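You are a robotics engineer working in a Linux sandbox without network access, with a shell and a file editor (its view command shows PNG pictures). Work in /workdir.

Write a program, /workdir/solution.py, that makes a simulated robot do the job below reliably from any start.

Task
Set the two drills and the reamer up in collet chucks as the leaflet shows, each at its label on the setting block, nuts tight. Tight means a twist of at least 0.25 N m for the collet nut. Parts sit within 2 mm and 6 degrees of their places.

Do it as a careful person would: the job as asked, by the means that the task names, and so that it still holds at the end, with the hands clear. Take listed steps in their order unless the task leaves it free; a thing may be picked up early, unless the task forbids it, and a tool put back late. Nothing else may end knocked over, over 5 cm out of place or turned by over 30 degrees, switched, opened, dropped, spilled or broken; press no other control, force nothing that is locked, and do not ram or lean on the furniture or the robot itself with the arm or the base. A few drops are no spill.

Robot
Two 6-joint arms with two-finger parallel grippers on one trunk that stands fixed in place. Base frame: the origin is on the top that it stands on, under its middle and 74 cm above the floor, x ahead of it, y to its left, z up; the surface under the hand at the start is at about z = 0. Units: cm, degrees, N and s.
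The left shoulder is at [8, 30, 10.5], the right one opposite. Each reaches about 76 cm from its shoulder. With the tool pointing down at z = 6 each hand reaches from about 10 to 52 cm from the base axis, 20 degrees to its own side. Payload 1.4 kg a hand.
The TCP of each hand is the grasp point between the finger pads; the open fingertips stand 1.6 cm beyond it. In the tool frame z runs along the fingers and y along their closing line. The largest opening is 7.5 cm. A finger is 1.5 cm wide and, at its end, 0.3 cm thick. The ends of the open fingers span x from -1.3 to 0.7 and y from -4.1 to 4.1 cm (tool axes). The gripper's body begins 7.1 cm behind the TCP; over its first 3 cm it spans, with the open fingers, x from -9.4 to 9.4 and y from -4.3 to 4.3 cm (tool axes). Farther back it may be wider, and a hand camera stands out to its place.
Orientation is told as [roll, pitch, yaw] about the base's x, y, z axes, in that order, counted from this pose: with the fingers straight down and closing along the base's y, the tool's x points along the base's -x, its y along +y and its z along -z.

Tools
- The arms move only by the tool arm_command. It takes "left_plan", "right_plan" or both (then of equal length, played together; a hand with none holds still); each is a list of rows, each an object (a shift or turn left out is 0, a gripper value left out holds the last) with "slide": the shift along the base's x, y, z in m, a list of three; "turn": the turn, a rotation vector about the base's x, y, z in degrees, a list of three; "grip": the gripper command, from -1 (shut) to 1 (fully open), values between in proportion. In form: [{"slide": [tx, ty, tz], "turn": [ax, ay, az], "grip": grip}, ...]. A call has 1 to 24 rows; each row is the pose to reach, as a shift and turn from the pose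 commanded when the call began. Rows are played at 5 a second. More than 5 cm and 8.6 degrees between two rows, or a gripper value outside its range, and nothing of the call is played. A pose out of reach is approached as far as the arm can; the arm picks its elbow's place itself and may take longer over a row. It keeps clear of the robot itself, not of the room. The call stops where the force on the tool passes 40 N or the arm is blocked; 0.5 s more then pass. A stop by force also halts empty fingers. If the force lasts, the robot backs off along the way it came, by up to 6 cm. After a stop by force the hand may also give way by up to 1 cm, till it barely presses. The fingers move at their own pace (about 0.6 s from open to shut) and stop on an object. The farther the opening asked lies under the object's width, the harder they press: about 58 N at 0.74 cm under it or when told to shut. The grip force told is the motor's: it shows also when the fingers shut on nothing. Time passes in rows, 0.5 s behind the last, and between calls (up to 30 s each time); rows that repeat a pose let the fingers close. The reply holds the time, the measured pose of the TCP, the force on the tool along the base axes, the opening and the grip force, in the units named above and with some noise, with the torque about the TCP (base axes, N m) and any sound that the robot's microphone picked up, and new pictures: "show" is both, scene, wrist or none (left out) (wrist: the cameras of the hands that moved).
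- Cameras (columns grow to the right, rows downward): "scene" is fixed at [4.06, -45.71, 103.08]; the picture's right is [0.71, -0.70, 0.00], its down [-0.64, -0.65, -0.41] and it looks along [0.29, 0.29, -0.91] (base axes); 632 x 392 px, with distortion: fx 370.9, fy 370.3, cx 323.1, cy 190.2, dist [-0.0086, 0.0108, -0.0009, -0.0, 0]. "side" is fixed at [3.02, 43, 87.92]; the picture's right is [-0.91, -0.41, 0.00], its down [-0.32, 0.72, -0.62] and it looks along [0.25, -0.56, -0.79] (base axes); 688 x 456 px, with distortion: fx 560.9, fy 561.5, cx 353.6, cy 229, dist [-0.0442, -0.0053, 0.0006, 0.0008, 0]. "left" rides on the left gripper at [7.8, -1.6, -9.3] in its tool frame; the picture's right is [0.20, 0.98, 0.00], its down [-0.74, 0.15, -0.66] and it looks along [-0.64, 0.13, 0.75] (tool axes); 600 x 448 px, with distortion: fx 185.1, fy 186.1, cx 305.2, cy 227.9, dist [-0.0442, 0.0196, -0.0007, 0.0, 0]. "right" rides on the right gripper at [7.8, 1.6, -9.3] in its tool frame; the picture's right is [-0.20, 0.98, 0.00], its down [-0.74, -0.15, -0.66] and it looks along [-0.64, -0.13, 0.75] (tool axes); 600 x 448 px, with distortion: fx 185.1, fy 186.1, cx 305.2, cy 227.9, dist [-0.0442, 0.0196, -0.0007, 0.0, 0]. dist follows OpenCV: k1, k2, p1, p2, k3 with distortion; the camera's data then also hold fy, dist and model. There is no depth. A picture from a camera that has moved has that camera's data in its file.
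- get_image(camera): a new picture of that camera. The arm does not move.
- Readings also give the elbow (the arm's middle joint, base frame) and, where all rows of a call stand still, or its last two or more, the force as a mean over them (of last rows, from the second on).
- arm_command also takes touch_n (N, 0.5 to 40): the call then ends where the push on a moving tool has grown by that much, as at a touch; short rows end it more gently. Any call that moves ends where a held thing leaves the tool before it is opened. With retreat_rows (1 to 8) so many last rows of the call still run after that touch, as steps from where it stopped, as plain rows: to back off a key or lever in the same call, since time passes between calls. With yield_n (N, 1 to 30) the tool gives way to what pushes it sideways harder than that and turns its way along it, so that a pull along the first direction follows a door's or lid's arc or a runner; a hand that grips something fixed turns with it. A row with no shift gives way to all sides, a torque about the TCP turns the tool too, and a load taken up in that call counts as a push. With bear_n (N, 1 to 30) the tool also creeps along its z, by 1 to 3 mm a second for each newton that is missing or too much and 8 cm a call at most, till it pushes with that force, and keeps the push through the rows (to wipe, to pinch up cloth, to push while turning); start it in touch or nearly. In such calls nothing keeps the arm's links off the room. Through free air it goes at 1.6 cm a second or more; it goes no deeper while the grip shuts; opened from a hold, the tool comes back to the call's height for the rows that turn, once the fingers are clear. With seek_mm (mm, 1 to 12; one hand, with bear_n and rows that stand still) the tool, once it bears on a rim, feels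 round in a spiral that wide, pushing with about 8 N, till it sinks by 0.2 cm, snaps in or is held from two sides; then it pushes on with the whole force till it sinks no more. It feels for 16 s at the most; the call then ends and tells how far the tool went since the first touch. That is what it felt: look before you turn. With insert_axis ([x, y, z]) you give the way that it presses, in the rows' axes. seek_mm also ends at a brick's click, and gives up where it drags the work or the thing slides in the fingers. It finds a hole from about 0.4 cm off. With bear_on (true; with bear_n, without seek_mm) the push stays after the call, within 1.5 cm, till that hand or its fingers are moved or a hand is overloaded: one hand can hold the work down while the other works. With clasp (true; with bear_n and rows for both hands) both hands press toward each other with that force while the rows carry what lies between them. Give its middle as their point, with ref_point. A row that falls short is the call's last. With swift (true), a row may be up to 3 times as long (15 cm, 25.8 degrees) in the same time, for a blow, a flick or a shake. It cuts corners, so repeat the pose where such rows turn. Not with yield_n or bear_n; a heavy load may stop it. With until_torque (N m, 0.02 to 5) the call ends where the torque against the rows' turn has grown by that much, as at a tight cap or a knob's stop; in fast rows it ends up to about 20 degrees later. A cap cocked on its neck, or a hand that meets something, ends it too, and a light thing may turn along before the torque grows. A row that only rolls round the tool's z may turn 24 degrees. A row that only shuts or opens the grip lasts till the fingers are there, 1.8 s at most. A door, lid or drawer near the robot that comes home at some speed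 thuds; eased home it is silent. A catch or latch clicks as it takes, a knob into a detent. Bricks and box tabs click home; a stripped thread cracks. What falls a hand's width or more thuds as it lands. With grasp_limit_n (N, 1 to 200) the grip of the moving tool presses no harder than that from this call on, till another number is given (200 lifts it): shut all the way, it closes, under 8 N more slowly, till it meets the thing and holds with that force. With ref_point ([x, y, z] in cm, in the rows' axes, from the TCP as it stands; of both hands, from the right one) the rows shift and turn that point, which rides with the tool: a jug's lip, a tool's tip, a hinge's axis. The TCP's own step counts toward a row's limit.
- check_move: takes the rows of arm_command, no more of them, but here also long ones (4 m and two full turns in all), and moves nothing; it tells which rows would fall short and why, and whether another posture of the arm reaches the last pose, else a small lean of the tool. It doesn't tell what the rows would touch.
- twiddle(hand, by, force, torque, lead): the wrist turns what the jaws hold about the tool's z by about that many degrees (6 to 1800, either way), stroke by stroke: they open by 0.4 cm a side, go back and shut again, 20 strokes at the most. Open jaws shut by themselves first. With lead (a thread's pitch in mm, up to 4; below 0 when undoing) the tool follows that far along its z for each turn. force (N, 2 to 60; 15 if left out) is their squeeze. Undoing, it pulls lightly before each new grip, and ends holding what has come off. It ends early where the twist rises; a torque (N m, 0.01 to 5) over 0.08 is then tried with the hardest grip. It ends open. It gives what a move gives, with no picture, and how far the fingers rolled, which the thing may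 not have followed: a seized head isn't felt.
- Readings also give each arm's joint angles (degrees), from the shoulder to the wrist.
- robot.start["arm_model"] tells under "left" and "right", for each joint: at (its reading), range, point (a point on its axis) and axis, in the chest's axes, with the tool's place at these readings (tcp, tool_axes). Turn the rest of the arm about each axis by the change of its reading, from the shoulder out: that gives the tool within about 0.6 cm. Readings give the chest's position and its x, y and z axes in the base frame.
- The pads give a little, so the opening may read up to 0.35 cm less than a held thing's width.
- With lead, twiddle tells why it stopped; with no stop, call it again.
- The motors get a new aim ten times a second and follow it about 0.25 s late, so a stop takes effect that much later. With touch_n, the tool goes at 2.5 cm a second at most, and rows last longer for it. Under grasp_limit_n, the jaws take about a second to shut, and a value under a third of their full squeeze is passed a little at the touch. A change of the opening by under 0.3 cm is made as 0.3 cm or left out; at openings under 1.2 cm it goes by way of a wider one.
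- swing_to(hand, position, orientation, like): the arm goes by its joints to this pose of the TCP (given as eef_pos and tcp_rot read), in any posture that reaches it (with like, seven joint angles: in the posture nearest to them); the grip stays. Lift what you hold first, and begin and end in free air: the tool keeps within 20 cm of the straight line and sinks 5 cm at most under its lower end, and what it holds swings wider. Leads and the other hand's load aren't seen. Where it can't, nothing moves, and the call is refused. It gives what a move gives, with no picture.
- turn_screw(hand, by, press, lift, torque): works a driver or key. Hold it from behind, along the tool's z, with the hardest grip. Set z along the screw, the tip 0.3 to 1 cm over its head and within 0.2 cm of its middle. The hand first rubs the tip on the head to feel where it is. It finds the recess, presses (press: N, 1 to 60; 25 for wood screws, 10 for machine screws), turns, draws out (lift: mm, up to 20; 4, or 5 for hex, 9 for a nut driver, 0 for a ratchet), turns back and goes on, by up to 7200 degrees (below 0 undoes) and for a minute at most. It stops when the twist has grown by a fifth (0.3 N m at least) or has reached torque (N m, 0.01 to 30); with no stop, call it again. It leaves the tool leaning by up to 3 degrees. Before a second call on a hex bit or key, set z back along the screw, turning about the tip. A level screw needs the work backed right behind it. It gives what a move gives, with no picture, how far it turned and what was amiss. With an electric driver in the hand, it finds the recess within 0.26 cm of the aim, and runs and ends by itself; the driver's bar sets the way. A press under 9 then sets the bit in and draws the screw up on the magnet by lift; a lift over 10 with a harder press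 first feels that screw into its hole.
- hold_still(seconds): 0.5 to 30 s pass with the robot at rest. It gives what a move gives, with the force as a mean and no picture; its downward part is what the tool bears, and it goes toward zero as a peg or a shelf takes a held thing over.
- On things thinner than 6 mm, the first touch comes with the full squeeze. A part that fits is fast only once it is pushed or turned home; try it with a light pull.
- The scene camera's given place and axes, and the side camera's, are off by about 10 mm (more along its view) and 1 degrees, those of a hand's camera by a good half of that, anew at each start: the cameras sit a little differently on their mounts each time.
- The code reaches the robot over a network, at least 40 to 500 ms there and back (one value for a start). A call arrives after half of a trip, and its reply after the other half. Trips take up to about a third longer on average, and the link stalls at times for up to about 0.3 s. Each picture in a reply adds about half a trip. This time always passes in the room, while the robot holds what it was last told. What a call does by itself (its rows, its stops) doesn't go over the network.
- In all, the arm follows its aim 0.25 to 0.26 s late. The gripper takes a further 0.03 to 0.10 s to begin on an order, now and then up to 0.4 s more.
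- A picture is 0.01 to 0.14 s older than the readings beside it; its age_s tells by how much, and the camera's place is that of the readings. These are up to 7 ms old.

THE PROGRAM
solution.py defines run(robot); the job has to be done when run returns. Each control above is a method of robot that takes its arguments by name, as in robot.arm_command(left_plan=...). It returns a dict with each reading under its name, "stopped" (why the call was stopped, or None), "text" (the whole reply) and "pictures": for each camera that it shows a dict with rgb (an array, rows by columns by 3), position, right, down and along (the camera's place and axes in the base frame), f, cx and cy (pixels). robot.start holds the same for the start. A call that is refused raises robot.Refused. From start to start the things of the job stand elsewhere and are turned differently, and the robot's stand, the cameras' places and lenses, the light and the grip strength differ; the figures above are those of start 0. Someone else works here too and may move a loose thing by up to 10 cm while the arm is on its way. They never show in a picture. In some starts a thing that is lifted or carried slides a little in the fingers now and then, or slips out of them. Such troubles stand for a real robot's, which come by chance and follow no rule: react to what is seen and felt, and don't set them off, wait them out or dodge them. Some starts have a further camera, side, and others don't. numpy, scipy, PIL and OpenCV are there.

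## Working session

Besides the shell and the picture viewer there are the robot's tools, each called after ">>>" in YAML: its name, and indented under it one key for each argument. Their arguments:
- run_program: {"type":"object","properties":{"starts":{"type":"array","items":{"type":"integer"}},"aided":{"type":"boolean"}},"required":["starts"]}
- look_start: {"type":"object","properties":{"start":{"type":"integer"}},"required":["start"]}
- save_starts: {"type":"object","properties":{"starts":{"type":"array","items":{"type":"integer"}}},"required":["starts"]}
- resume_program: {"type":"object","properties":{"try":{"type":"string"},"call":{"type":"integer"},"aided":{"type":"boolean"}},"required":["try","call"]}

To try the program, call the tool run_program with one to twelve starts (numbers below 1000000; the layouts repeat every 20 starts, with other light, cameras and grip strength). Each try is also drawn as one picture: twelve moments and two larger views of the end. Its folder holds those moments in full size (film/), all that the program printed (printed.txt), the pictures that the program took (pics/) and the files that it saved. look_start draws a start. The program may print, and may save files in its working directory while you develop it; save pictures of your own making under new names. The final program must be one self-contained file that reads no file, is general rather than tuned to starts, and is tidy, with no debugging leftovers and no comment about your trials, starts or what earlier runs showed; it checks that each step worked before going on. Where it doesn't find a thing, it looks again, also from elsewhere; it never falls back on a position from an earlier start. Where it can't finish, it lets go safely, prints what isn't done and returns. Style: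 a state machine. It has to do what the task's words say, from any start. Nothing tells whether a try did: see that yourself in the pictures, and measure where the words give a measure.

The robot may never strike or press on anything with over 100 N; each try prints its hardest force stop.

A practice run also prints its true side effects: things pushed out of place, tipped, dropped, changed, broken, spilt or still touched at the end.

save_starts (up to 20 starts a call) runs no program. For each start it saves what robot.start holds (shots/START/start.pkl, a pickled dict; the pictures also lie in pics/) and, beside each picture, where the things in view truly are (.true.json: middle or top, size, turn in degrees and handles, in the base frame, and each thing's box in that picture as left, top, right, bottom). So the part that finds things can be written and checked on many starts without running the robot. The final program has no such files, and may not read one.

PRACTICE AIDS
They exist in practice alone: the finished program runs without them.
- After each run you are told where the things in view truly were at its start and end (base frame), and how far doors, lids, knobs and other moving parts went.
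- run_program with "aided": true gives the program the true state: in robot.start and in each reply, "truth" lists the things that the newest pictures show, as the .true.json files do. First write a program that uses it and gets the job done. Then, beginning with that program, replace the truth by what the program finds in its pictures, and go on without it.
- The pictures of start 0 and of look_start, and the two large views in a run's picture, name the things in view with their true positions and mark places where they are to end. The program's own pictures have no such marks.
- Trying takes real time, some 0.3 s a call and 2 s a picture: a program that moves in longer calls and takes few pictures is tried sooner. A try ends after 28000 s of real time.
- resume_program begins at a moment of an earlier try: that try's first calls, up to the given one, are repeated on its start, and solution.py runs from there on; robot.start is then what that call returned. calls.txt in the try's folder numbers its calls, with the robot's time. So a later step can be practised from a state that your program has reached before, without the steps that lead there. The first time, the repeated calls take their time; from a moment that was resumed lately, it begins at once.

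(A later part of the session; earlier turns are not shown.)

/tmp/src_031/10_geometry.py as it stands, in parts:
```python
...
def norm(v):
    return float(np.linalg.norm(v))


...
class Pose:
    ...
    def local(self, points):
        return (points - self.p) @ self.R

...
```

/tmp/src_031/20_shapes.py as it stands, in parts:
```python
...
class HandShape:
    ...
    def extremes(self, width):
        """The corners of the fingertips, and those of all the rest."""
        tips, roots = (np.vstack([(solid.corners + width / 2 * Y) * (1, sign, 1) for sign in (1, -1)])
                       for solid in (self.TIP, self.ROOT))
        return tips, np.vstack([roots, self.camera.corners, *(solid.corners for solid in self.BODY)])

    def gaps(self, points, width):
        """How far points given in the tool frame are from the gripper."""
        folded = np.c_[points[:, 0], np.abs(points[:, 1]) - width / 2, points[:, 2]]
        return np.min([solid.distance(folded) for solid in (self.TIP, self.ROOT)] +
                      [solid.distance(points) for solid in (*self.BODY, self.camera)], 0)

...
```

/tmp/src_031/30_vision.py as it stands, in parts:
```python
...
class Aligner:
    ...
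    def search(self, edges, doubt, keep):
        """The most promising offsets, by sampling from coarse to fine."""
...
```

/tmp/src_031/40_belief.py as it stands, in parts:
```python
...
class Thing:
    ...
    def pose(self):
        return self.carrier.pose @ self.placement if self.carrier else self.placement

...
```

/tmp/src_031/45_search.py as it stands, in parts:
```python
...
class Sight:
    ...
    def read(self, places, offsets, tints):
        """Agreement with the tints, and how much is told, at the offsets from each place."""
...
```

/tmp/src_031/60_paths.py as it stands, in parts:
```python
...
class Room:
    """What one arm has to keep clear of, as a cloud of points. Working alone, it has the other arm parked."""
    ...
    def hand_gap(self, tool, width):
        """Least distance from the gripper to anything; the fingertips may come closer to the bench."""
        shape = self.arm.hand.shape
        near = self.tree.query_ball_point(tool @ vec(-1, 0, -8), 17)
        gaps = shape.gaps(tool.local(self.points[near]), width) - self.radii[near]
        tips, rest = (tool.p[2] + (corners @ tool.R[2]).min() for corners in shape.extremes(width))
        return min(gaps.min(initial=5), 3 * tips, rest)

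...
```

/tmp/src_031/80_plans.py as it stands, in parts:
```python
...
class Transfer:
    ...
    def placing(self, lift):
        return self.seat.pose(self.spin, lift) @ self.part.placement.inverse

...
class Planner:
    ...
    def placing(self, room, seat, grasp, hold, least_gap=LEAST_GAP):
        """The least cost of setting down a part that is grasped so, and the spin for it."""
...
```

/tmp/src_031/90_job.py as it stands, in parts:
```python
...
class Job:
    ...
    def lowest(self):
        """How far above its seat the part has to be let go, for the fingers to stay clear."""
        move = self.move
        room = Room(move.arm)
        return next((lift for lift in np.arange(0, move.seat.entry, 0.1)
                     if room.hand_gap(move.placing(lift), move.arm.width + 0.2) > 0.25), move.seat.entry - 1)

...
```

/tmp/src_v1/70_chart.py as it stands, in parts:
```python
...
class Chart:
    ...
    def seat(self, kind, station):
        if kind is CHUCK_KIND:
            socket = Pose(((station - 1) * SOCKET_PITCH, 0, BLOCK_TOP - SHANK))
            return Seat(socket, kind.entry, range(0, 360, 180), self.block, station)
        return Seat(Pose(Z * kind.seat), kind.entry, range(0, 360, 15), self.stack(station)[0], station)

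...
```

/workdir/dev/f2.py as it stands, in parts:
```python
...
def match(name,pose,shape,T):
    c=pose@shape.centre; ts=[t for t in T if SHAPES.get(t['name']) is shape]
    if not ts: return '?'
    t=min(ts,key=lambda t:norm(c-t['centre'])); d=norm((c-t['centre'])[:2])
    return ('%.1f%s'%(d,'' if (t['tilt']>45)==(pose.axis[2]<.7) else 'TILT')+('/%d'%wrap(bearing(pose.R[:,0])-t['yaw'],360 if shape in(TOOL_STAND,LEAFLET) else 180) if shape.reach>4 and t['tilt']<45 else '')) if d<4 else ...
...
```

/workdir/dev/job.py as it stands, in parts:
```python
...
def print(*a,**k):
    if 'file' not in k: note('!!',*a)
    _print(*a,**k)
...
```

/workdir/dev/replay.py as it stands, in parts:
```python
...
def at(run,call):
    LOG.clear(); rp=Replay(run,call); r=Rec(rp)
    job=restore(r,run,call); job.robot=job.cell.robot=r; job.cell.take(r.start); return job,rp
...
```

View /workdir/v/a.png

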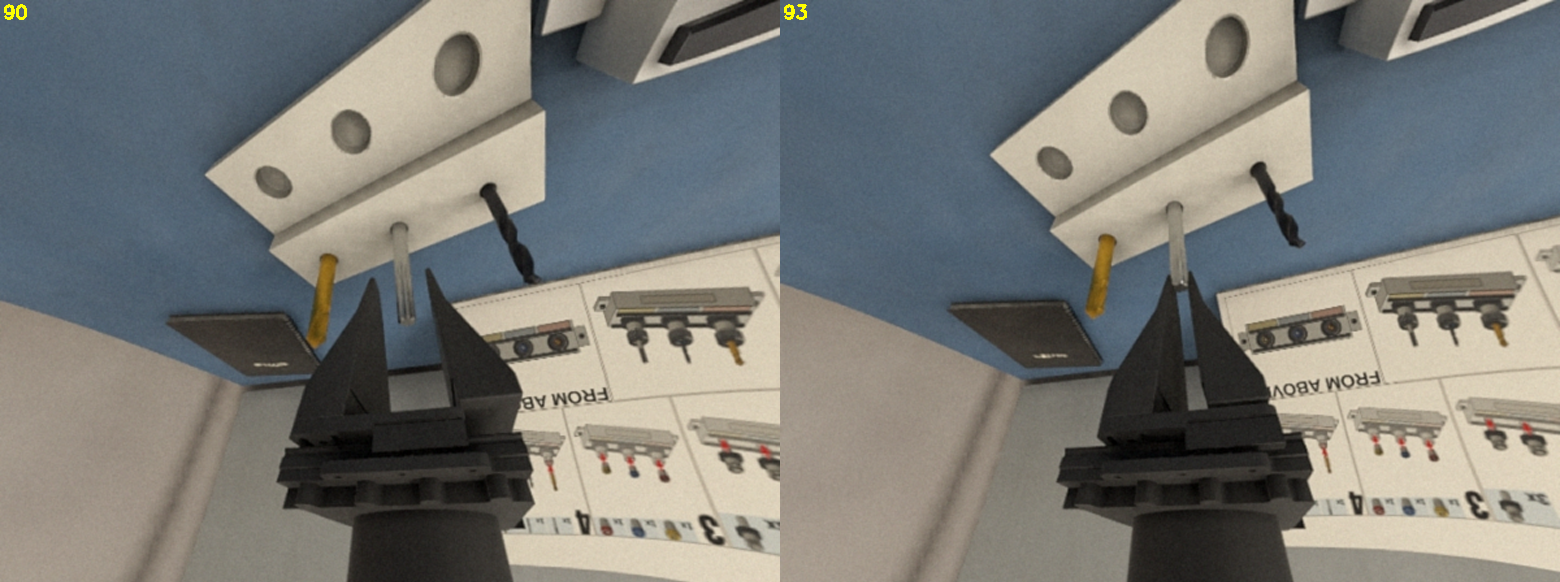

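```bash
cd /workdir; cat src/80_plans.py
```

```text
# ---------------------------------------------------------------- choosing how to take and place a part

PITCHES = (8, 15, 25, 35, 45, 53, 60, 75, 90, 105, 118, 128, 140, 155, 170,
           -15, -35, -50, -60, -75, -90, -110, -130, -142, -155)
STAND_OFF, LEAST_GAP, TIGHT_GAP, TIGHT_PLAY = 5.5, 0.3, 0.08, 0.9
STROKE_OPENING, STROKE_STAND_OFF = NUT_HOLD.width + 1.2, 2.5
THREAD_PITCH, TIGHT_TORQUE, FULL_TURN, MOST_TURN, MOST_STROKES = 0.15, 0.5, 1460, 2400, 200


@cache
def adjusted(shape, hold, pitch, hand):
    """A hold, moved along the part until the fingers miss the rest of it; None if they never do."""
    for rise in (0, 0.3, 0.6, 0.9):
        moved = replace(hold, height=hold.height + rise)
        clouds = [moved.grasp(azimuth, pitch).local(shape.cloud) for azimuth in (0, 45, 90)]
        if hand.gaps(np.vstack(clouds), hold.width + (0.9 if hold.width < 4.3 else 1.3)).min() > 0.28:
            return moved
    return None


def grasps(shape, holds, pose, hand):
    """The grasps that come from above, each no deeper than what the part rests on allows."""
    first = bearing(-pose.R[2]) if abs(pose.axis[2]) < 0.95 else 0
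    floor = max((pose @ shape.corners)[:, 2].min(), 0)
    for hold in holds:
        tips = hand.extremes(hold.opening)[0]
        for azimuth, pitch in itertools.product(first + np.arange(0, 360, 15), (90, -90) if hold.roll else PITCHES):
            tool = pose @ hold.grasp(azimuth, pitch)
            if tool.axis[2] < -0.45 and abs(tool.R[2, 1]) < 0.55:
                depth = round(hold.depth + max(floor + 0.15 - (tool @ tips)[:, 2].min(), 0) / -tool.axis[2], 1)
                fitted = depth < 1.55 and adjusted(shape, replace(hold, depth=depth), pitch, hand)
                if fitted:
                    yield fitted, azimuth, pitch


def strain(arm, tools):
    """A cost for how near some tool poses bring an arm to its limits."""
    postures = [arm.linkage.joints_for(tool) for tool in tools]
    least = min(map(slack, postures))
    if least < 2.5:
        return np.inf
    return 3 / least + 0.5 * (postures[0][5] / 100) ** 2 + 0.5 * ((postures[0][4] - 90) / 50) ** 2


def crowding(room, tools, width, least=LEAST_GAP):
    """A cost for how near some tool poses bring an arm to other things and to its own foot."""
    postures = [room.arm.linkage.joints_for(tool) for tool in tools]
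    gap = min(room.gap(q, width) for q in postures)
    if gap < least:
        return np.inf
    return max(0.7 / gap - 0.35, 0) + 6 * max(2.2 - min(room.own_gaps(q, width)[0] for q in postures), 0)


def cheapest(options):
    """Of (first cost, functions for further costs, item), the least total cost and its item."""
    best = np.inf, None
    for cost, further, item in sorted(options, key=lambda option: option[0]):
        for each in further:
            cost += each() if cost < best[0] else 0
        if cost < best[0]:
            best = cost, item
    return best


@dataclass
class Transfer:
    """One arm takes a part with a grasp and sets it down in a seat."""
    arm: Arm
    part: Part
    hold: Hold
    grasp: Pose
    seat: Seat
    planned: Pose
    spin: float = 0.0

    def taking(self):
        """The grasp follows the part's place and axis, but not its spin."""
        pose = self.part.pose
        return Pose(pose.p, turning(self.planned.axis, pose.axis) @ self.planned.R) @ self.grasp

    def placing(self, lift):
        return self.seat.pose(self.spin, lift) @ self.part.placement.inverse

    @property
    def above(self):
        return self.seat.misfit(self.part)[1]

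    @property
    def droops(self):
        """Whether the part's weight may swing it between the pads."""
        return self.part.shape is CHUCK and self.planned.axis[2] < 0.9

    @property
    def outdated(self):
        """Whether the part lies otherwise than planned for; the spin of a lying one is too unsure to count."""
        pose = self.part.pose
        distance, degrees = self.planned.gap(pose)
        return distance > 1 or (degrees if pose.axis[2] > 0.9 else angle(pose.axis, self.planned.axis)) > 8


@dataclass
class Push:
    """One arm shifts a part with its shut fingertips, from a pose behind the part's centre."""
    arm: Arm
    part: Part
    behind: Pose
    shift: np.ndarray

    def taking(self):
        return self.behind.shifted(self.part.centre)


@dataclass
class Stroke:
    """One arm screws a nut on by turning it, time and again, from the first azimuth to the last."""
    arm: Arm
    nut: Part
    pitch: float
    first: float
    last: float
    count: int = 0

    @property
    def middle(self):
        return (self.first + self.last) / 2

    @property
    def azimuth(self):
        return self.middle + wrap(bearing(-self.arm.pose.R[:, 0]) - self.middle)

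    def tool(self, azimuth):
        return Pose(self.nut.carrier.pose @ (Z * self.nut.placement.p[2])) @ NUT_HOLD.grasp(azimuth, self.pitch)

    def swing(self, end, step=7.8):
        count = int(abs(end - self.azimuth) / step) + 1
        return self.arm.postures(map(self.tool, [*np.linspace(self.azimuth, end, count + 1)[1:], end]))

    def reach(self, end):
        self.arm.play([self.arm.linkage.q] + self.swing(end), STROKE_OPENING, 0.3)

    def turn(self, end, opening, step=7.8, **options):
        """Grip the nut and turn it; whether the twist stopped that."""
        arm, nut, start = self.arm, self.nut, self.azimuth
        self.count += 1
        if self.count > MOST_STROKES:
            raise Setback('the nut does not get tight')
        reply = arm.play([arm.linkage.q] * 2 + self.swing(end, step), opening, 0.3, **options)
        if abs(arm.width - NUT_HOLD.width) > 0.25:
            raise Setback('the fingers do not have the nut')
        nut.turned += start - self.azimuth
        sunk = THREAD_PITCH * np.clip(nut.turned, 0, FULL_TURN) / 360
        nut.placement = Pose(Z * (NUT_KIND.seat - sunk), nut.placement.R)
        return reply['stopped']

    def screw_on(self):
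        """Turn with a light grip until the nut resists, then bit by bit with the hardest until it is tight."""
        nut = self.nut
        while not nut.tight and nut.turned < MOST_TURN:
            self.reach(self.first)
            squeeze, step = (0.35, 7.8) if nut.turned < FULL_TURN - 250 else (0.6, 4)
            stopped = self.turn(self.last, NUT_HOLD.width - squeeze, step, until_torque=0.3)
            while stopped and not nut.tight and self.azimuth > self.last - 3:
                self.turn(self.azimuth - 3, 0)
                nut.tight = self.arm.torque[2] > TIGHT_TORQUE

    def screw_off(self):
        self.nut.tight = False
        for _ in range(int((self.nut.turned + 90) / (self.first - self.last)) + 1):
            self.reach(self.last)
            self.turn(self.first, 0, until_torque=1.2)


class Planner:
    """Chooses arms, grasps, resting places and viewpoints, shunning the tool poses that have failed."""

    def __init__(self, chart):
        self.chart, self.cell = chart, chart.cell
        self.shunned = []

    def shun(self, tool):
        return sum(2 * np.exp(-norm(np.divide(tool.gap(other), (4, 25))) ** 2) for other in self.shunned)

    def effort(self, arm, tools):
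        cost = strain(arm, tools)
        return cost + self.shun(tools[0]) if cost < np.inf else cost

    def lift_for(self, kind, pose):
        """How far a part has to rise to be free of its hole and of the bench."""
        if any(norm(berth.place - pose.p) < 1 for berth in self.chart.berths(kind)):
            return 5.2 if kind is CHUCK_KIND else 4.7 if kind in TOOL_KINDS else 4.2
        return 2.5

    def takings(self, part, pose, holds, least_gap=LEAST_GAP):
        """Ways to take a part: a first cost, a function for the cost of crowding, the arm, the hold and its angles."""
        lift, options = self.lift_for(part.kind, pose), []
        for arm in self.cell.arms:
            room = Room(arm, [part], alone=True)
            for hold, azimuth, pitch in grasps(part.shape, holds, pose, arm.hand.shape):
                tool = pose @ hold.grasp(azimuth, pitch)
                tools = [tool, backed(tool, 2.5), backed(tool, STAND_OFF), tool.shifted(Z * lift)]
                cost = self.effort(arm, tools) + abs(tool.R[2, 1]) * (pose.axis[2] < 0.9)
                cost += 2 * (hold.play == TIGHT_PLAY) + abs(hold.height - part.shape.centre[2]) / 4
                if cost < np.inf:
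                    crowded = cache(partial(crowding, room, tools, hold.opening, least_gap))
                    options.append((cost, crowded, arm, hold, azimuth, pitch))
        return options

    def placing(self, room, seat, grasp, hold, least_gap=LEAST_GAP):
        """The least cost of setting down a part that is grasped so, and the spin for it."""
        options = []
        for spin in seat.spins:
            low, high = (seat.pose(spin, lift) @ grasp for lift in (0, seat.entry + 1.5))
            tools = [low, high, backed(low, 3.5)]
            cost = self.effort(room.arm, tools) if low.axis[2] < 0.1 else np.inf
            options.append((cost, [partial(crowding, room, tools, hold.opening, least_gap)], spin))
        return cheapest(options)

    def room_at(self, arm, part, seat):
        return Room(arm, [part, *self.chart.stack(seat.station)], alone=True)

    def direct(self, part, pose, seat, takings):
        """The least cost of bringing a part from a pose to a seat in one go, and the way to do it."""
        rooms, options = {arm: self.room_at(arm, part, seat) for arm in self.cell.arms}, []

        @cache
        def placing(arm, hold, azimuth, pitch):
            return self.placing(rooms[arm], seat, hold.grasp(azimuth, pitch), hold)[0]

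        for cost, crowded, arm, hold, azimuth, pitch in takings:
            grasp = hold.grasp(azimuth, pitch)
            slant = abs(pitch - 10) if seat.carrier else angle(pose.R @ grasp.axis, -Z)
            further = crowded, partial(placing, arm, hold, azimuth if len(seat.spins) < 3 else 0, pitch)
            options.append((cost + min(slant / 35, slant / 100 + 0.9) ** 2, further[::-1 if seat.carrier else 1],
                            Transfer(arm, part, hold, grasp, seat, pose)))
        return cheapest(options)

    def free_spots(self, part, near):
        """Some free spots in the middle of the bench, the roomiest and nearest first."""
        spots = grid((18, 44), (-50, 26), 4)
        free = np.minimum(Room(self.cell.right, [part], alone=True).tree.query(spots + 2 * Z)[0], 11)
        order = np.argsort(np.linalg.norm(spots - near, axis=1) / 8 - free)
        chosen = []
        for spot in spots[order][free[order] > 6.5]:
            if len(chosen) < 6 and all(norm(spot - other) > 9 for other in chosen):
                chosen.append(spot)
        return chosen

    def rests(self, part, leans):
        """Seats on the bench: upright; lying, let go with the upper end raised by each of the leans; upside down."""
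        shape = part.shape
        spots = self.free_spots(part, (part.centre + self.chart.block.centre) / 2)
        lying = nearest_rest(shape, ON_SIDE).pose.R

        def resting(spot, R):
            return Pose(spot - (R @ shape.centre) * (1, 1, 0) - Z * (shape.corners @ R[2]).min(), R)

        def standing(R):
            poses = [resting(spot, R) for spot in spots if shape is NUT or shape in COLLETS]
            return [Seat(pose, settled=pose) for pose in poses]

        yield from standing(np.eye(3))
        for lean, spot, heading in itertools.product(leans, spots, range(0, 360, 45)):
            let_go, settled = (resting(spot, about(Z, heading) @ about(X, -each) @ lying) for each in (lean, 0))
            yield Seat(let_go, settled=settled)
        yield from standing(about(X, 180))

    def onward(self, part, pose, seats):
        """The cheapest move from a pose into one of the seats; the earlier ones are preferred."""
        best, takings = (np.inf, None), self.takings(part, pose, part.kind.holds[:1])
        for rank, seat in enumerate(self.chart.vacant(seats, part)):
            extra = 1.2 * rank + 1.5 * (seat.station is None)
            if extra < best[0]:
                cost, transfer = self.direct(part, pose, seat, takings)
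                best = min(best, (cost + extra, transfer), key=lambda option: option[0])
        return best

    def relay(self, part):
        """A first leg to a rest on the bench from which the part can be brought further, or which has more room."""
        holds = [*part.kind.holds, *(replace(hold, play=TIGHT_PLAY) for hold in part.kind.holds)]
        takings = self.takings(part, part.pose, holds, TIGHT_GAP)
        seats = self.chart.perches(part.kind) or self.chart.seats(part.kind)
        inverted, best = part.pose.axis[2] < -0.7, (np.inf, None)
        for rest in self.rests(part, (0, -12, -24) if inverted else (0,)):
            first, transfer = self.direct(part, part.pose, rest, takings)
            if first < best[0]:
                second = min(self.onward(part, rest.settled, seats)[0], 30) + rest.pose().gap(rest.settled)[1] / 20
                best = min(best, (first + second, transfer), key=lambda option: option[0])
                if best[0] < 7 or second < 4:
                    break
        return best[1]

    def transfer(self, kind):
        """The next move toward setting in a part of this kind, or None. Fallen ones go first."""
        seats = self.chart.seats(kind) + self.chart.perches(kind)
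        parts = [part for part in self.chart.loose if part.kind is kind]
        parts.sort(key=lambda part: apart(part.centre, self.chart.block.centre))
        fallen = [part for part in parts if part.pose.axis[2] < 0.9 or part.pose.p[2] > 1.2]
        for group in [[part] for part in fallen] + [[part for part in parts if part not in fallen]]:
            options = (self.onward(part, part.pose, seats) for part in group)
            transfer = min(options, key=lambda option: option[0], default=(0, None))[1]
            if transfer:
                return transfer
        return next(filter(None, map(self.relay, parts)), None)

    def push(self, part):
        """A push that brings a part from where it cannot be taken toward where it can, or None."""
        shape, pose, options = part.shape, part.pose, []
        cloud, rooms = pose @ shape.cloud, [Room(arm, [part], alone=True) for arm in self.cell.arms]
        aim = Pose(part.centre - Z * min(part.centre[2] - cloud[:, 2].min() - 0.35, 0.5))
        angles = itertools.product((0, 90, -90), range(0, 360, 30), (0, 20, 35, 50, 60, -25))
        tools = [aim @ Hold(0, 1.55, 0, roll).grasp(azimuth, pitch) for roll, azimuth, pitch in angles]

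        @cache
        def prospect(*shift):
            gaps = [rooms[0].load_gap(shape, pose.shifted(step + Z * 0.3)) for step in np.linspace(0 * Z, shift, 9)]
            if min(gaps) < min(gaps[0], 0) - 0.2:
                return np.inf
            takings = self.takings(part, pose.shifted(shift), part.kind.holds)
            least = cheapest((cost, [crowded], None) for cost, crowded, *_ in takings)[0]
            return min(least, 14 - gaps[-1]) + norm(vec(*shift)) / 4

        for room, tool, heading in itertools.product(rooms, tools, bearing(pose.axis) + np.arange(0, 360, 30)):
            way = about(Z, heading) @ X
            starts = (tool.shifted(-way * back) for back in np.arange(0.5, shape.reach + 2.5, 0.5))
            start = strain(room.arm, [tool]) < np.inf and next(
                (start for start in starts if room.arm.hand.shape.gaps(start.local(cloud), 0).min() > 0.3), None)
            for shift in (way * 3, way * 7) if start else ():
                start = start.shifted(Z * max(0.25 - (start @ HandShape.TIP.corners)[:, 2].min(), 0))
                stops = [start, start.shifted(shift / 2), start.shifted(shift), backed(start, STAND_OFF)]
                further = partial(crowding, room, stops, 0, 0.2), partial(prospect, *shift)
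                push = Push(room.arm, part, start.shifted(-part.centre), shift)
                options.append((self.effort(room.arm, stops), further, push))
        return cheapest(options)[1]

    def destination(self, move, giving_up):
        """The move, with a seat and a spin for the part as it now lies in the fingers: as planned, or any other."""
        part, chart = move.part, self.chart
        others = chart.vacant(chart.seats(part.kind) + chart.perches(part.kind), part) if move.seat.carrier else []
        seats = [] if giving_up else [move.seat, *others]
        for seat in itertools.chain(seats, self.rests(part, (0, 15, 30, 45, 60, 90))):
            room = self.room_at(move.arm, part, seat)
            room.load = None
            finer = replace(seat, spins=range(0, 360, 5)) if seat.spins == Seat.spins else seat
            spin = self.placing(room, finer, part.placement.inverse, move.hold, TIGHT_GAP)[1]
            if spin is not None:
                return replace(move, seat=seat, spin=spin)
        return None

    def stroke(self, nut):
        """The widest stroke for turning a nut, or None."""
        options, centre = [], Pose(nut.pose.p)
        for arm in self.cell.arms:
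            room = Room(arm, self.chart.stack(nut.station), alone=True)
            azimuths = bearing(nut.centre - foot(arm.side)) + np.arange(-100, 101, 10)
            for pitch in (0, 8, 15, 25, 35, 45):
                span = []
                for azimuth in azimuths:
                    tools = [centre.shifted(Z * lift) @ NUT_HOLD.grasp(azimuth, pitch) for lift in (0.3, -0.7)]
                    free = strain(arm, tools) < 1.6 and crowding(room, tools, STROKE_OPENING) < 0.6
                    span = span[-15:] + [azimuth] if free else []
                    if len(span) > 3:
                        middle = centre @ NUT_HOLD.grasp(np.mean(span), pitch)
                        cost = pitch / 6 - len(span) + 2 * self.effort(arm, [backed(middle, STROKE_STAND_OFF)])
                        options.append((cost, (), Stroke(arm, nut, pitch, span[-1], span[0])))
        return cheapest(options)[1]

    def vantage(self, point, distance, eyes):
        """An arm and a tool pose from which to see a point, unlike the earlier eyes if that can be."""
        around = point + ring(1.2, 0.5, 6)[:, :3]
        options = []

        def covered(eye):
            return 6 * self.cell.behind_things(eye, around).mean()

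        for arm in self.cell.arms:
            room = Room(arm, alone=True)
            for azimuth, pitch, more in itertools.product(range(0, 360, 20), (0, 15, 30, 45, 60), (0, 4, 10, 20)):
                tool = Pose(point) @ Hold(0, distance + more, 0).grasp(azimuth, pitch)
                eye = tool @ arm.camera.placement.p
                alike = sum(max(1 - angle(eye - point, other - point) / 45, 0) for other in eyes)
                cost = self.effort(arm, [tool]) + 3 * alike + pitch / 40 + more / 8 if tool.p[2] > 11.5 else np.inf
                options.append((cost, [partial(covered, eye), partial(crowding, room, [tool], 7.5, 1.2)], (arm, tool)))
        return cheapest(options)[1]

    def outpost(self, move):
        """A tool pose from which the idle hand sees a part over its seat, across the view of the hand that holds it."""
        holder, arm, seat = move.arm, move.arm.other, move.seat
        point = seat.pose(0, seat.entry + 1).p
        upright, sight = point + np.outer((-0.5, 0.5, 1.5, 2.5), Z), bearing(holder.camera.pose.p - point)
        room, own, options = Room(arm), [move.part, *self.chart.stack(seat.station)], []
        others = [part.centre - point for part in self.chart.parts if part.station is not None and part not in own]

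        def covered(eye):
            in_line = any(abs(cross(unit(eye - point), other)[2]) < 2.2 for other in others)
            return 1.5 * in_line + 6 * (self.cell.behind_things(eye, upright, own) | holder.hides(eye, upright)).mean()

        def in_the_way(tool):
            gap = min(room.hand_gap(tool.shifted(way * 6), 7.5) for way in (Z, holder.pose.axis))
            return 0 if gap > 1 else np.inf

        for azimuth, pitch, distance in itertools.product(range(0, 360, 15), (35, 45, 55, 62), (11, 14, 18, 24)):
            tool = Pose(point) @ Hold(0, distance, 0).grasp(azimuth, pitch)
            eye = tool @ arm.camera.placement.p
            cost = self.effort(arm, [tool]) + 5 * np.cos((bearing(eye - point) - sight) * DEG) ** 2
            further = partial(covered, eye), partial(crowding, room, [tool], 7.5, 2), partial(in_the_way, tool)
            options.append((cost + distance / 8 - pitch / 60 + 1, further, tool))
        return cheapest(options)[1]
```

```bash
cd /workdir; cat dev/replay.py; cat dev/r1.py; python3 dev/mos.py 032_start318 2 1.3 211 212 && cp v/o.png v/a.png
```

```text
# offline replay of a logged run from a checkpoint
exec(open('/workdir/dev/lib.py').read())
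os.makedirs('/tmp/rp',exist_ok=True); os.chdir('/tmp/rp')
exec(open('/workdir/dev/rec.py').read())
_out=sys.stdout
class Stop(Exception): pass
class Replay:
    class Refused(Exception): pass
    def __init__(s,run,call): s.L=load(run); s.i=call; s.start=s.L[call][2]; s.until=10**9
    def __getattr__(s,name):
        def call(**kw):
            s.i+=1
            if s.i>s.until or s.i>=len(s.L): raise Stop()
            n,k,o=s.L[s.i]
            if n!=name: raise Stop('diverged at %d: %s vs %s'%(s.i,name,n))
            return o
        return call
def at(run,call):
    LOG.clear(); rp=Replay(run,call); r=Rec(rp)
    job=restore(r,run,call); job.robot=job.cell.robot=r; job.cell.take(r.start); return job,rp
def cks(run): return sorted(int(os.path.basename(f)[:-4]) for f in glob.glob('/workdir/runs/%s/ck/*.pkl'%run))
def seen(run,call):
    """job at the last checkpoint before the call, with the arms and picture of that call (no measurements)"""
    job,rp=at(run,max(c for c in cks(run) if c<call))
    for i in range(rp.i+1,call+1):
        if 'time' in rp.L[i][2] or rp.L[i][2].get('pictures'): job.cell.take(dict(rp.L[i][2],pictures=rp.L[i][2].get('pictures') if i==call else None)); LOG.append(rp.L[i])
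    return job
def out(ims,cols): sheet(ims,cols,'/workdir/v/o.png')
exec(open('/workdir/dev/replay.py').read())
def overlay(job,cam,things,box,k):
    v=job.cell.views[cam]; im=np.clip(v.image*1.3,0,255).astype(np.uint8)[:,:,::-1]
    x0,y0,x1,y1=box; im=cv2.resize(np.ascontiguousarray(im[y0:y1,x0:x1]),None,fx=k,fy=k,interpolation=cv2.INTER_CUBIC)
    for t in things:
        pose=v.camera.pose.inverse@t.pose; e=t.shape.outline(pose.local(np.zeros(3)))
        for u in v.pixels(pose@e[:,:3]): cv2.circle(im,tuple(((u-(x0,y0)+.5)*k).astype(int)),1,(0,255,0),-1)
    return im
if __name__=='__main__':
    ims=[]
    for a in sys.argv[1:]:
        run,call=a.split(':'); job=at(run,int(call))[0] if int(call) in cks(run) else seen(run,int(call)); ims.append(overlay(job,job.move.arm.name,[job.move.part],(220,90,380,270),4))
    out(ims,2)
```

View /workdir/v/a.png

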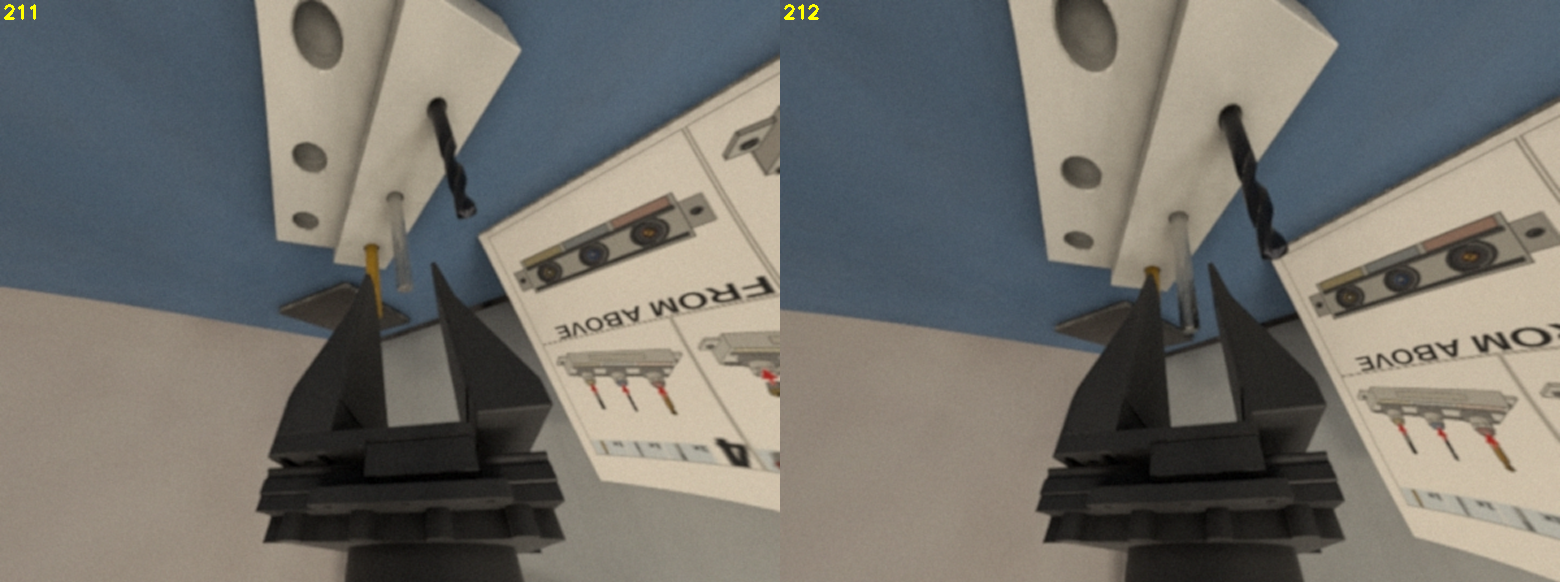

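```bash
cd /workdir; for r in runs/02[3-9]* runs/03[02]*; do grep -H -B2 '== RELEASE' $r/notes.txt | grep load ; done | sed -e 's/  */ /g' -e 's/\[ /[/g' | awk '{print}' > /tmp/rel.txt; python3 - <<'EOF'
import re,collections
D=collections.defaultdict(list)
for l in open('/tmp/rel.txt'):
    m=re.search(r'runs/(\S+)/notes.txt-\[(\d+)\] load \[\s*(\S+)\s+(\S+)\s+(\S+)\s*\] (\S+) F .* w (\S+)',l)
    if not m: continue
    w=float(m[7]); k='nut' if w>3.8 else 'chuck' if w>2.9 else 'collet' if w>1.6 else 'tool'
    D[k].append((float(m[4]),m[1],m[2],float(m[3])))
import numpy as np
for k,v in D.items():
    a=np.array([x[0] for x in v]); print(k,len(v),np.percentile(a,[0,10,50,90,97,100]).round(2)); print('   ',sorted(v)[-7:])
EOF
```

```text
chuck 155 [-0.2  -0.11  0.04  0.55  2.93  3.25]
    [(2.3, '025_start144', '142', 0.04), (2.87, '026_start160', '149', 0.07), (3.02, '023_start123', '26', 0.14), (3.19, '032_start316', '36', 0.11), (3.23, '029_start200', '50', 0.02), (3.24, '025_start149', '82', 0.1), (3.25, '027_start175', '75', 0.14)]
collet 131 [-0.32  0.34  0.51  0.65  0.82  1.34]
    [(0.77, '026_start177', '142', 0.11), (0.8, '023_start112', '93', 0.08), (0.81, '025_start150', '160', 0.08), (0.88, '024_start108', '76', 0.06), (0.93, '025_start144', '489', 0.36), (1.28, '024_start119', '138', 0.04), (1.34, '026_start177', '163', 0.07)]
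tool 126 [-0.35 -0.13 -0.02  4.04  4.36  4.48]
    [(4.33, '032_start312', '145', 0.07), (4.34, '032_start318', '287', 0.02), (4.35, '029_start217', '172', 0.07), (4.39, '027_start193', '205', 0.03), (4.39, '029_start200', '230', 0.03), (4.44, '032_start319', '190', 0.02), (4.48, '024_start108', '163', 0.11)]
nut 125 [-0.18 -0.11 -0.05  0.28  0.34  6.92]
    [(0.31, '027_start183', '242', 0.18), (0.32, '023_start106', '311', 0.14), (0.34, '023_start101', '293', 0.06), (0.34, '030_start205', '417', 0.22), (0.34, '032_start314', '169', 0.06), (6.81, '032_start318', '375', 0.09), (6.92, '032_start318', '317', 0.03)]
```

```bash
cd /workdir; grep -n "class HandShape" -A62 src/20_shapes.py; cat dev/lib.py; cat > dev/w1.py <<'EOF'
exec(open('/workdir/dev/replay.py').read())
import re
for run in sorted(os.listdir('/workdir/runs')):
    if run[:3] not in sys.argv[1:]: continue
    txt=open('/workdir/runs/%s/notes.txt'%run).read()
    for c in re.findall(r'\[(\d+)\] == RELEASE',txt):
        try: job,rp=at(run,int(c))
        except Exception as e: print(run,c,e); continue
        m=job.move
        if not job.watcher or not m or not m.arm.held: continue
        w=job.watcher; low=m.placing(0)
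        cloud=w.pose@np.vstack([s.corners for s in w.hand.shape.solids_at(7.5)]) if hasattr(w.hand.shape,'solids_at') else w.pose@np.vstack(w.hand.shape.extremes(7.5))
        true=m.arm.hand.shape.gaps(low.local(cloud),m.arm.width).min()
        cloud2=low@np.vstack(m.arm.hand.shape.extremes(m.arm.width)); true2=w.hand.shape.gaps(w.pose.local(cloud2),7.5).min()
        print(run,c,m.part.name,m.seat.station,'above %.1f lowest %.1f'%(m.above,job.lowest()),'gap with %.1f alone %.1f real %.1f %.1f'%(Room(m.arm).hand_gap(low,m.arm.width+.2),Room(m.arm,alone=True).hand_gap(low,m.arm.width+.2),true,true2))
EOF
python3 dev/w1.py 032 2>&1 | cut -c1-140
```

```text
300:class HandShape:
301-    """The gripper in the tool frame; the left one mirrors the right."""
302-    # Finger (-1 or 1), the ends of a silhouette edge, points on it, least opening that shows it.
303-    EDGES = ((-1, (0.77, -2.0, -4.64), (0.77, -0.68, -1.47), 10, 0),
304-             (-1, (0.75, -0.54, -0.72), (0.76, -0.21, 1.08), 5, 0),
305-             (-1, (0.63, -2.29, -6.51), (0.65, -2.27, -5.1), 5, 0),
306-             (-1, (-1.15, -0.01, 0.71), (-4.85, -0.23, -3.4), 10, 3),
307-             (-1, (0.61, -0.07, 1.42), (0.5, -0.05, 1.48), 2, 3),
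308-             (1, (0.74, 0.19, 1.08), (0.73, 0.52, -0.73), 5, 0),
309-             (1, (0.75, 0.67, -1.48), (0.77, 2.39, -5.66), 12, 0),
310-             (1, (-6.05, 0.22, -4.68), (-1.1, -0.1, 0.71), 10, 6),
311-             (1, (0.6, -0.05, 1.42), (0.7, 0.1, 1.35), 2, 3),
312-             (1, (0.0, 2.29, -6.27), (-3.0, 2.32, -6.25), 6, 6))
313-    TIP = Solid([(0.75, 0, 1.55), (0.75, 0.2, 1.55), (-0.4, 0, 1.55), (-0.4, 0.2, 1.55),
314-                 (0.75, 0, -1.1), (0.75, 0.6, -1.1), (-2.8, 0, -1.1), (-2.8, 0.6, -1.1)])
315-    ROOT = Solid([(0.75, 0, -1.1), (0.75, 0.6, -1.1), (-2.8, 0, -1.1), (-2.8, 0.6, -1.1),
316-                  (0.75, 2.4, -5.3), (-6.6, 2.4, -5.3), (-6.6, 0, -5.3),
317-                  (0.75, 0, -7.2), (0.75, 2.4, -7.2), (-8, 0, -7.2), (-8, 2.4, -7.2)])
318-    BODY = (Solid.box((-9.5, 0.8), (-4.4, 4.4), (-10.2, -6.3)), Solid.box((-7.5, -1.3), (-3.1, 3.1), (-20, -10)))
319-
320-    BALLS = np.array([(0, 0, -2), (-4, 0, -7), (6, 0, -9.3)])
321-
322-    def __init__(self, side):
323-        self.mirror = vec(1, -side, 1)
324-        self.camera = Solid([*Solid.box((5.9, 9.8), (-0.3, 3.5), (-11.6, -7.5)).corners * self.mirror,
325-                             *Solid.box((0, 1), (-1, 1), (-13, -9)).corners])
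326-        self.width = 7.5
327-        self.solids = ()
328-
329-    def outline(self, eye):
330-        rows = []
331-        for finger, a, b, count, least in self.EDGES:
332-            if self.width >= least:
333-                ends = (np.array([b, a]) + finger * self.width / 2 * Y) * self.mirror
334-                rows.append(line(*ends[::int(self.mirror[1])], count, BRIGHTENS, 0))
335-        return np.vstack(rows)
336-
337-    def extremes(self, width):
338-        """The corners of the fingertips, and those of all the rest."""
339-        tips, roots = (np.vstack([(solid.corners + width / 2 * Y) * (1, sign, 1) for sign in (1, -1)])
340-                       for solid in (self.TIP, self.ROOT))
341-        return tips, np.vstack([roots, self.camera.corners, *(solid.corners for solid in self.BODY)])
342-
343-    def gaps(self, points, width):
344-        """How far points given in the tool frame are from the gripper."""
345-        folded = np.c_[points[:, 0], np.abs(points[:, 1]) - width / 2, points[:, 2]]
346-        return np.min([solid.distance(folded) for solid in (self.TIP, self.ROOT)] +
347-                      [solid.distance(points) for solid in (*self.BODY, self.camera)], 0)
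348-
349-    def hides(self, eye, points, grow):
350-        hidden = np.any([solid.hides(eye, points, grow) for solid in self.BODY], 0)
351-        for finger in (1, -1):
352-            flip, shift = vec(1, finger, 1), self.width / 2 * Y
353-            for solid in (self.TIP, self.ROOT):
354-                hidden |= solid.hides(eye * flip - shift, points * flip - shift, grow)
355-        return hidden
356-
357-
# loads src/*.py into this namespace + debug helpers
import os; os.environ['OPENBLAS_NUM_THREADS']='1'
import glob as _g, sys, pickle, time
for _f in sorted(_g.glob('/workdir/src/*.py')):
    exec(compile(open(_f).read(), _f, 'exec'))
sys.path.insert(0,'/workdir/dev')
from mos import load, sheet
np.set_printoptions(precision=2, suppress=True, linewidth=200)
class Fake:
    def __init__(self, start): self.start = start
def overlay(cell, view, things, k=2, crop=None, pad=25):
    im = np.clip(view.image*1.25,0,255).astype(np.uint8)[:, :, ::-1]
    allu=[]
    pts=[]
    for t in things:
        P = view.camera.pose.inverse @ t.pose
        e = t.shape.outline(P.local(np.zeros(3)))
        e = e[view.frames(P @ e[:, :3])]
        if not len(e): continue
        h = cell.hidden(view.camera, t.pose @ e[:, :3], [t])
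        for s in getattr(t.shape,'solids',[]): h |= s.hides(P.local(np.zeros(3)), e[:, :3], -0.07)
        u = view.pixels(P @ e[~h, :3]); pts.append(u)
        u2 = view.pixels(P @ (e[~h, :3]+0.01*e[~h,3:6])); 
        if crop is t: allu.append(view.pixels(P @ e[:, :3]))
    x0=y0=0
    if allu:
        a=np.vstack(allu); c=(a.min(0)+a.max(0))/2; r=(a.max(0)-a.min(0)).max()/2+pad
        x0,y0=(c-r).astype(int); n=int(2*r)
        im=cv2.copyMakeBorder(im,400,400,400,400,0)[y0+400:y0+400+n,x0+400:x0+400+n]
        k=k/n
    im = cv2.resize(im, None, fx=k, fy=k, interpolation=cv2.INTER_CUBIC)
    for u in pts:
        for x, y in u: cv2.circle(im, (int(((x-x0+.5)*k-.5)*8), int(((y-y0+.5)*k-.5)*8)), 9, (0,255,0), -1, cv2.LINE_AA, 3)
    return im
def label(im,s):
    cv2.putText(im,s,(3,14),0,0.45,(0,0,0),3); cv2.putText(im,s,(3,14),0,0.45,(0,255,255),1); return im
SHAPES={'collet chuck':CHUCK,'collet nut':NUT,'large collet':COLLETS[0],'small collet':COLLETS[1],'medium collet':COLLETS[2],'spot drill':TOOLS[0],'twist drill':TOOLS[1],'reamer':TOOLS[2],'chuck stand':CHUCK_STAND,'drill stand':TOOL_STAND,'leaflet':LEAFLET}
def truth_of(log):
    T={}
    for n,k,o in log:
        for t in o.get('truth',[]): T[(t['name'],tuple(t['centre']))]=t
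    return list(T.values())
def true_pose(t):
    s=SHAPES[t['name']]
    return Pose(np.array(t['centre'])-Z*(s.height/2 if s is not NUT else 1.3), about(Z,t['yaw']))
032_start310 105 reamer 2 above -0.1 lowest 0.0 gap with 0.4 alone 0.4 real 6.1 6.4
032_start310 127 twist drill 1 above 4.3 lowest 4.2 gap with 0.1 alone 0.2 real 3.7 4.4
032_start310 152 spot drill 0 above -0.1 lowest 0.0 gap with 0.3 alone 0.5 real 4.0 4.3
032_start311 114 reamer 2 above -0.1 lowest 0.0 gap with 0.5 alone 0.5 real 6.2 6.3
032_start311 138 twist drill 1 above -0.0 lowest 3.5 gap with 0.2 alone 0.5 real 4.0 4.1
032_start311 162 spot drill 0 above -0.1 lowest 3.5 gap with 0.2 alone 0.6 real 4.0 4.6
032_start312 122 reamer 2 above 0.1 lowest 0.0 gap with 0.3 alone 0.3 real 6.0 5.9
032_start312 145 twist drill 1 above 4.3 lowest 4.4 gap with 0.0 alone 0.4 real 3.7 3.9
032_start312 174 spot drill 0 above -0.1 lowest 0.0 gap with 0.4 alone 0.6 real 4.2 4.3
032_start313 80 chuck 1 above 0.1 lowest 0.0 gap with 2.0 alone 2.0 real 10.0 9.3
032_start313 113 chuck 0 above 0.0 lowest 0.0 gap with 1.6 alone 1.6 real 8.6 8.0
032_start313 171 reamer 2 above -0.1 lowest 0.0 gap with 0.5 alone 0.5 real 5.8 6.2
032_start313 197 twist drill 1 above -0.1 lowest 0.0 gap with 0.4 alone 0.4 real 4.0 4.0
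032_start313 225 spot drill 0 above -0.1 lowest 0.0 gap with 0.4 alone 0.6 real 4.1 4.7
032_start314 106 reamer 2 above 0.7 lowest 0.5 gap with -0.1 alone -0.1 real 5.6 5.7
032_start314 129 twist drill 1 above -0.1 lowest 0.0 gap with 0.4 alone 0.4 real 5.4 6.0
032_start314 153 spot drill 0 above -0.1 lowest 0.0 gap with 0.5 alone 0.5 real 4.0 4.5
032_start315 81 chuck 0 above -0.0 lowest 0.0 gap with 1.8 alone 1.8 real 8.7 7.6
032_start315 139 reamer 2 above -0.1 lowest 0.0 gap with 0.4 alone 0.4 real 5.8 6.1
032_start315 165 twist drill 1 above -0.0 lowest 0.0 gap with 0.3 alone 0.3 real 4.0 4.4
032_start315 188 spot drill 0 above -0.4 lowest 0.0 gap with 0.4 alone 1.0 real 4.0 4.7
032_start316 36 chuck 2 above 3.2 lowest 3.0 gap with -0.8 alone 0.9 real 4.1 3.7
032_start316 123 reamer 2 above 0.1 lowest 0.0 gap with 0.3 alone 0.3 real 4.8 5.3
032_start316 147 twist drill 1 above -0.1 lowest 0.0 gap with 0.4 alone 0.4 real 5.1 5.7
032_start316 169 spot drill 0 above -0.1 lowest 3.5 gap with 0.2 alone 0.5 real 3.8 4.4
032_start317 103 large collet 0 above 0.5 lowest 0.5 gap with -0.1 alone -0.1 real 4.5 4.6
032_start317 130 reamer 2 above 0.1 lowest 0.0 gap with 0.3 alone 0.3 real 6.6 6.6
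032_start317 156 twist drill 1 above 3.5 lowest 3.5 gap with 0.0 alone 0.3 real 3.4 3.4
032_start317 178 spot drill 0 above 3.8 lowest 3.5 gap with 0.0 alone 0.4 real 3.5 3.8
032_start318 86 chuck 1 above -0.0 lowest 0.0 gap with 1.6 alone 1.6 real 8.3 7.9
032_start318 204 large collet 0 above 0.3 lowest 0.4 gap with 0.0 alone 0.0 real 4.1 5.5
032_start318 242 reamer 2 above 0.0 lowest 0.0 gap with 0.3 alone 0.3 real 6.2 5.9
032_start318 264 twist drill 1 above 4.0 lowest 4.0 gap with 0.2 alone 0.4 real 3.8 4.7
032_start318 287 spot drill 0 above 4.3 lowest 4.2 gap with 0.2 alone 0.5 real 3.9 4.8
032_start318 317 nut 2 above 6.9 lowest 6.6 gap with 0.1 alone 0.5 real 3.2 3.7
032_start318 375 nut 1 above 6.8 lowest 6.8 gap with 0.2 alone 0.6 real 3.0 3.0
032_start319 118 large collet 0 above 0.6 lowest 0.5 gap with -0.1 alone -0.1 real 3.7 4.7
032_start319 142 reamer 2 above 0.1 lowest 0.1 gap with 0.2 alone 0.2 real 6.2 6.1
032_start319 164 twist drill 1 above 3.7 lowest 3.5 gap with 0.0 alone 0.4 real 3.6 3.7
032_start319 190 spot drill 0 above 4.4 lowest 4.3 gap with 0.1 alone 0.4 real 3.9 4.6
```

```bash
cd /workdir; python3 - <<'EOF'
import re,glob,numpy as np
rows=[]
for f in sorted(glob.glob('runs/02[3-9]*/notes.txt')+glob.glob('runs/03*/notes.txt')):
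    st=None;prev=None
    for l in open(f):
        m=re.match(r'\[(\d+)\] == (\w+)',l)
        if m: st=m[2]; continue
        m=re.match(r'\[(\d+)\]\s+(plan \w+|track \w) (reamer|twist drill|spot drill) \[(.*?)\] yaw \S+ tilt (\S+) true-est \[(.*?)\]',l)
        if not m: continue
        p=np.array(m[4].split(),float); e=np.array(m[6].split(),float)
        if m[2].startswith('plan'): prev=p if float(m[5])<10 and p[2]<6.5 else None; continue
        if st in('APPROACH','GRASP') and prev is not None:
            rows.append((round(float(np.linalg.norm(p-prev)),2),f[5:-10],m[1],st,m[3],e.tolist(),l.split('sup')[-1].strip()[-24:])); prev=p
rows.sort(); a=np.array([r[0] for r in rows]); print(len(a),np.percentile(a,[50,90,97]))
for r in rows[-14:]: print(r)
EOF
grep -n "class Kind" -A22 src/20_shapes.py
```

```text
266 [0.03   0.22   0.3705]
(0.24, '029_start209', '86', 'APPROACH', 'reamer', [-0.5, 0.46, 0.14], '0.53 len 128 off 1.5')
(0.24, '032_start314', '135', 'APPROACH', 'spot drill', [0.66, 0.57, 0.17], '0.82 len 119 off 1.4')
(0.26, '023_start106', '132', 'APPROACH', 'spot drill', [0.18, -0.08, 0.15], '0.75 len 104 off 1.4')
(0.26, '029_start200', '191', 'APPROACH', 'reamer', [-0.75, -0.16, 0.17], '0.53 len 124 off 1.6')
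(0.29, '027_start185', '166', 'APPROACH', 'reamer', [0.15, 0.32, 0.17], '0.56 len 110 off 1.6')
(0.37, '032_start319', '126', 'GRASP', 'reamer', [-0.2, 0.21, 0.16], '0.70 len 128 off 0.6')
(0.38, '032_start311', '98', 'GRASP', 'reamer', [0.57, 0.1, 0.17], '0.70 len 133 off 0.5')
(0.39, '029_start217', '113', 'GRASP', 'reamer', [0.2, 0.12, 0.16], '0.67 len 130 off 0.7')
(0.42, '032_start310', '89', 'GRASP', 'reamer', [0.38, -0.04, 0.15], '0.65 len 134 off 0.9')
(0.46, '025_start144', '815', 'APPROACH', 'twist drill', [0.39, -0.57, 0.15], '0.71 len 93 off 3.2')
(0.61, '024_start116', '118', 'GRASP', 'reamer', [0.56, 0.0, 0.16], '0.66 len 132 off 1.0')
(0.94, '025_start144', '816', 'GRASP', 'twist drill', [-0.5, -0.26, 0.16], '0.69 len 121 off 1.3')
(1.9, '032_start318', '212', 'GRASP', 'reamer', [-2.24, -0.39, 0.11], '0.70 len 143 off 2.4')
(2.01, '027_start180', '156', 'GRASP', 'reamer', [-2.32, 1.08, 0.1], '0.68 len 130 off 2.7')
276:class Kind:
277-    """A kind of part: how it is held, and how it sits in a chuck."""
278-    name: str
279-    shape: Shape
280-    holds: tuple       # the first is the one for setting it in
281-    seat: float        # the height of its foot above the chuck's foot
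282-    entry: float       # how far above its seat it meets what it goes into
283-    least: float       # the likeness from which a picture from afar is taken to show it
284-    sure: float        # the rating from which close pictures are
285-
286-
287-NUT_HOLD = Hold(1.5, 0.8, 4.05)
288-CHUCK_HOLDS = Hold(7.6, 0.35, 3.18), Hold(4.75, 0.2, 4.6), Hold(2.2, 0.3, 1.75)
289-COLLET_HOLDS = Hold(3.1, 0.8, 2.45), Hold(2.3, 0.8, 2.42), Hold(COLLET_LENGTH / 2, 0.8, COLLET_LENGTH, 90)
290-CHUCK_KIND = Kind('chuck', CHUCK, CHUCK_HOLDS, 0.0, SHANK, 0.5, 0.76)
291-NUT_KIND = Kind('nut', NUT, (NUT_HOLD, Hold(NUT_HEIGHT / 2, 1.5, NUT_HEIGHT, 90)), 8.56, 7.6, 0.55, 0.72)
292-COLLET_KINDS = [Kind(size + ' collet', shape, COLLET_HOLDS, 6.65, 2.35, 0.38, 0.54)
293-                for size, shape in zip(('large', 'small', 'medium'), COLLETS)]
294-TOOL_KINDS = [Kind(name, shape, tuple(Hold(height, 0.0, 2 * radius - 0.12) for height in (6.8, 4.0, 9.3, 1.2)),
295-                   5.65, 4.5, 0.3, 0.92)
296-              for name, shape, radius in zip(('spot drill', 'twist drill', 'reamer'), TOOLS, TOOL_RADII)]
297-STEPS = ([CHUCK_KIND] * 3, COLLET_KINDS, TOOL_KINDS, [NUT_KIND] * 3)
298-
```

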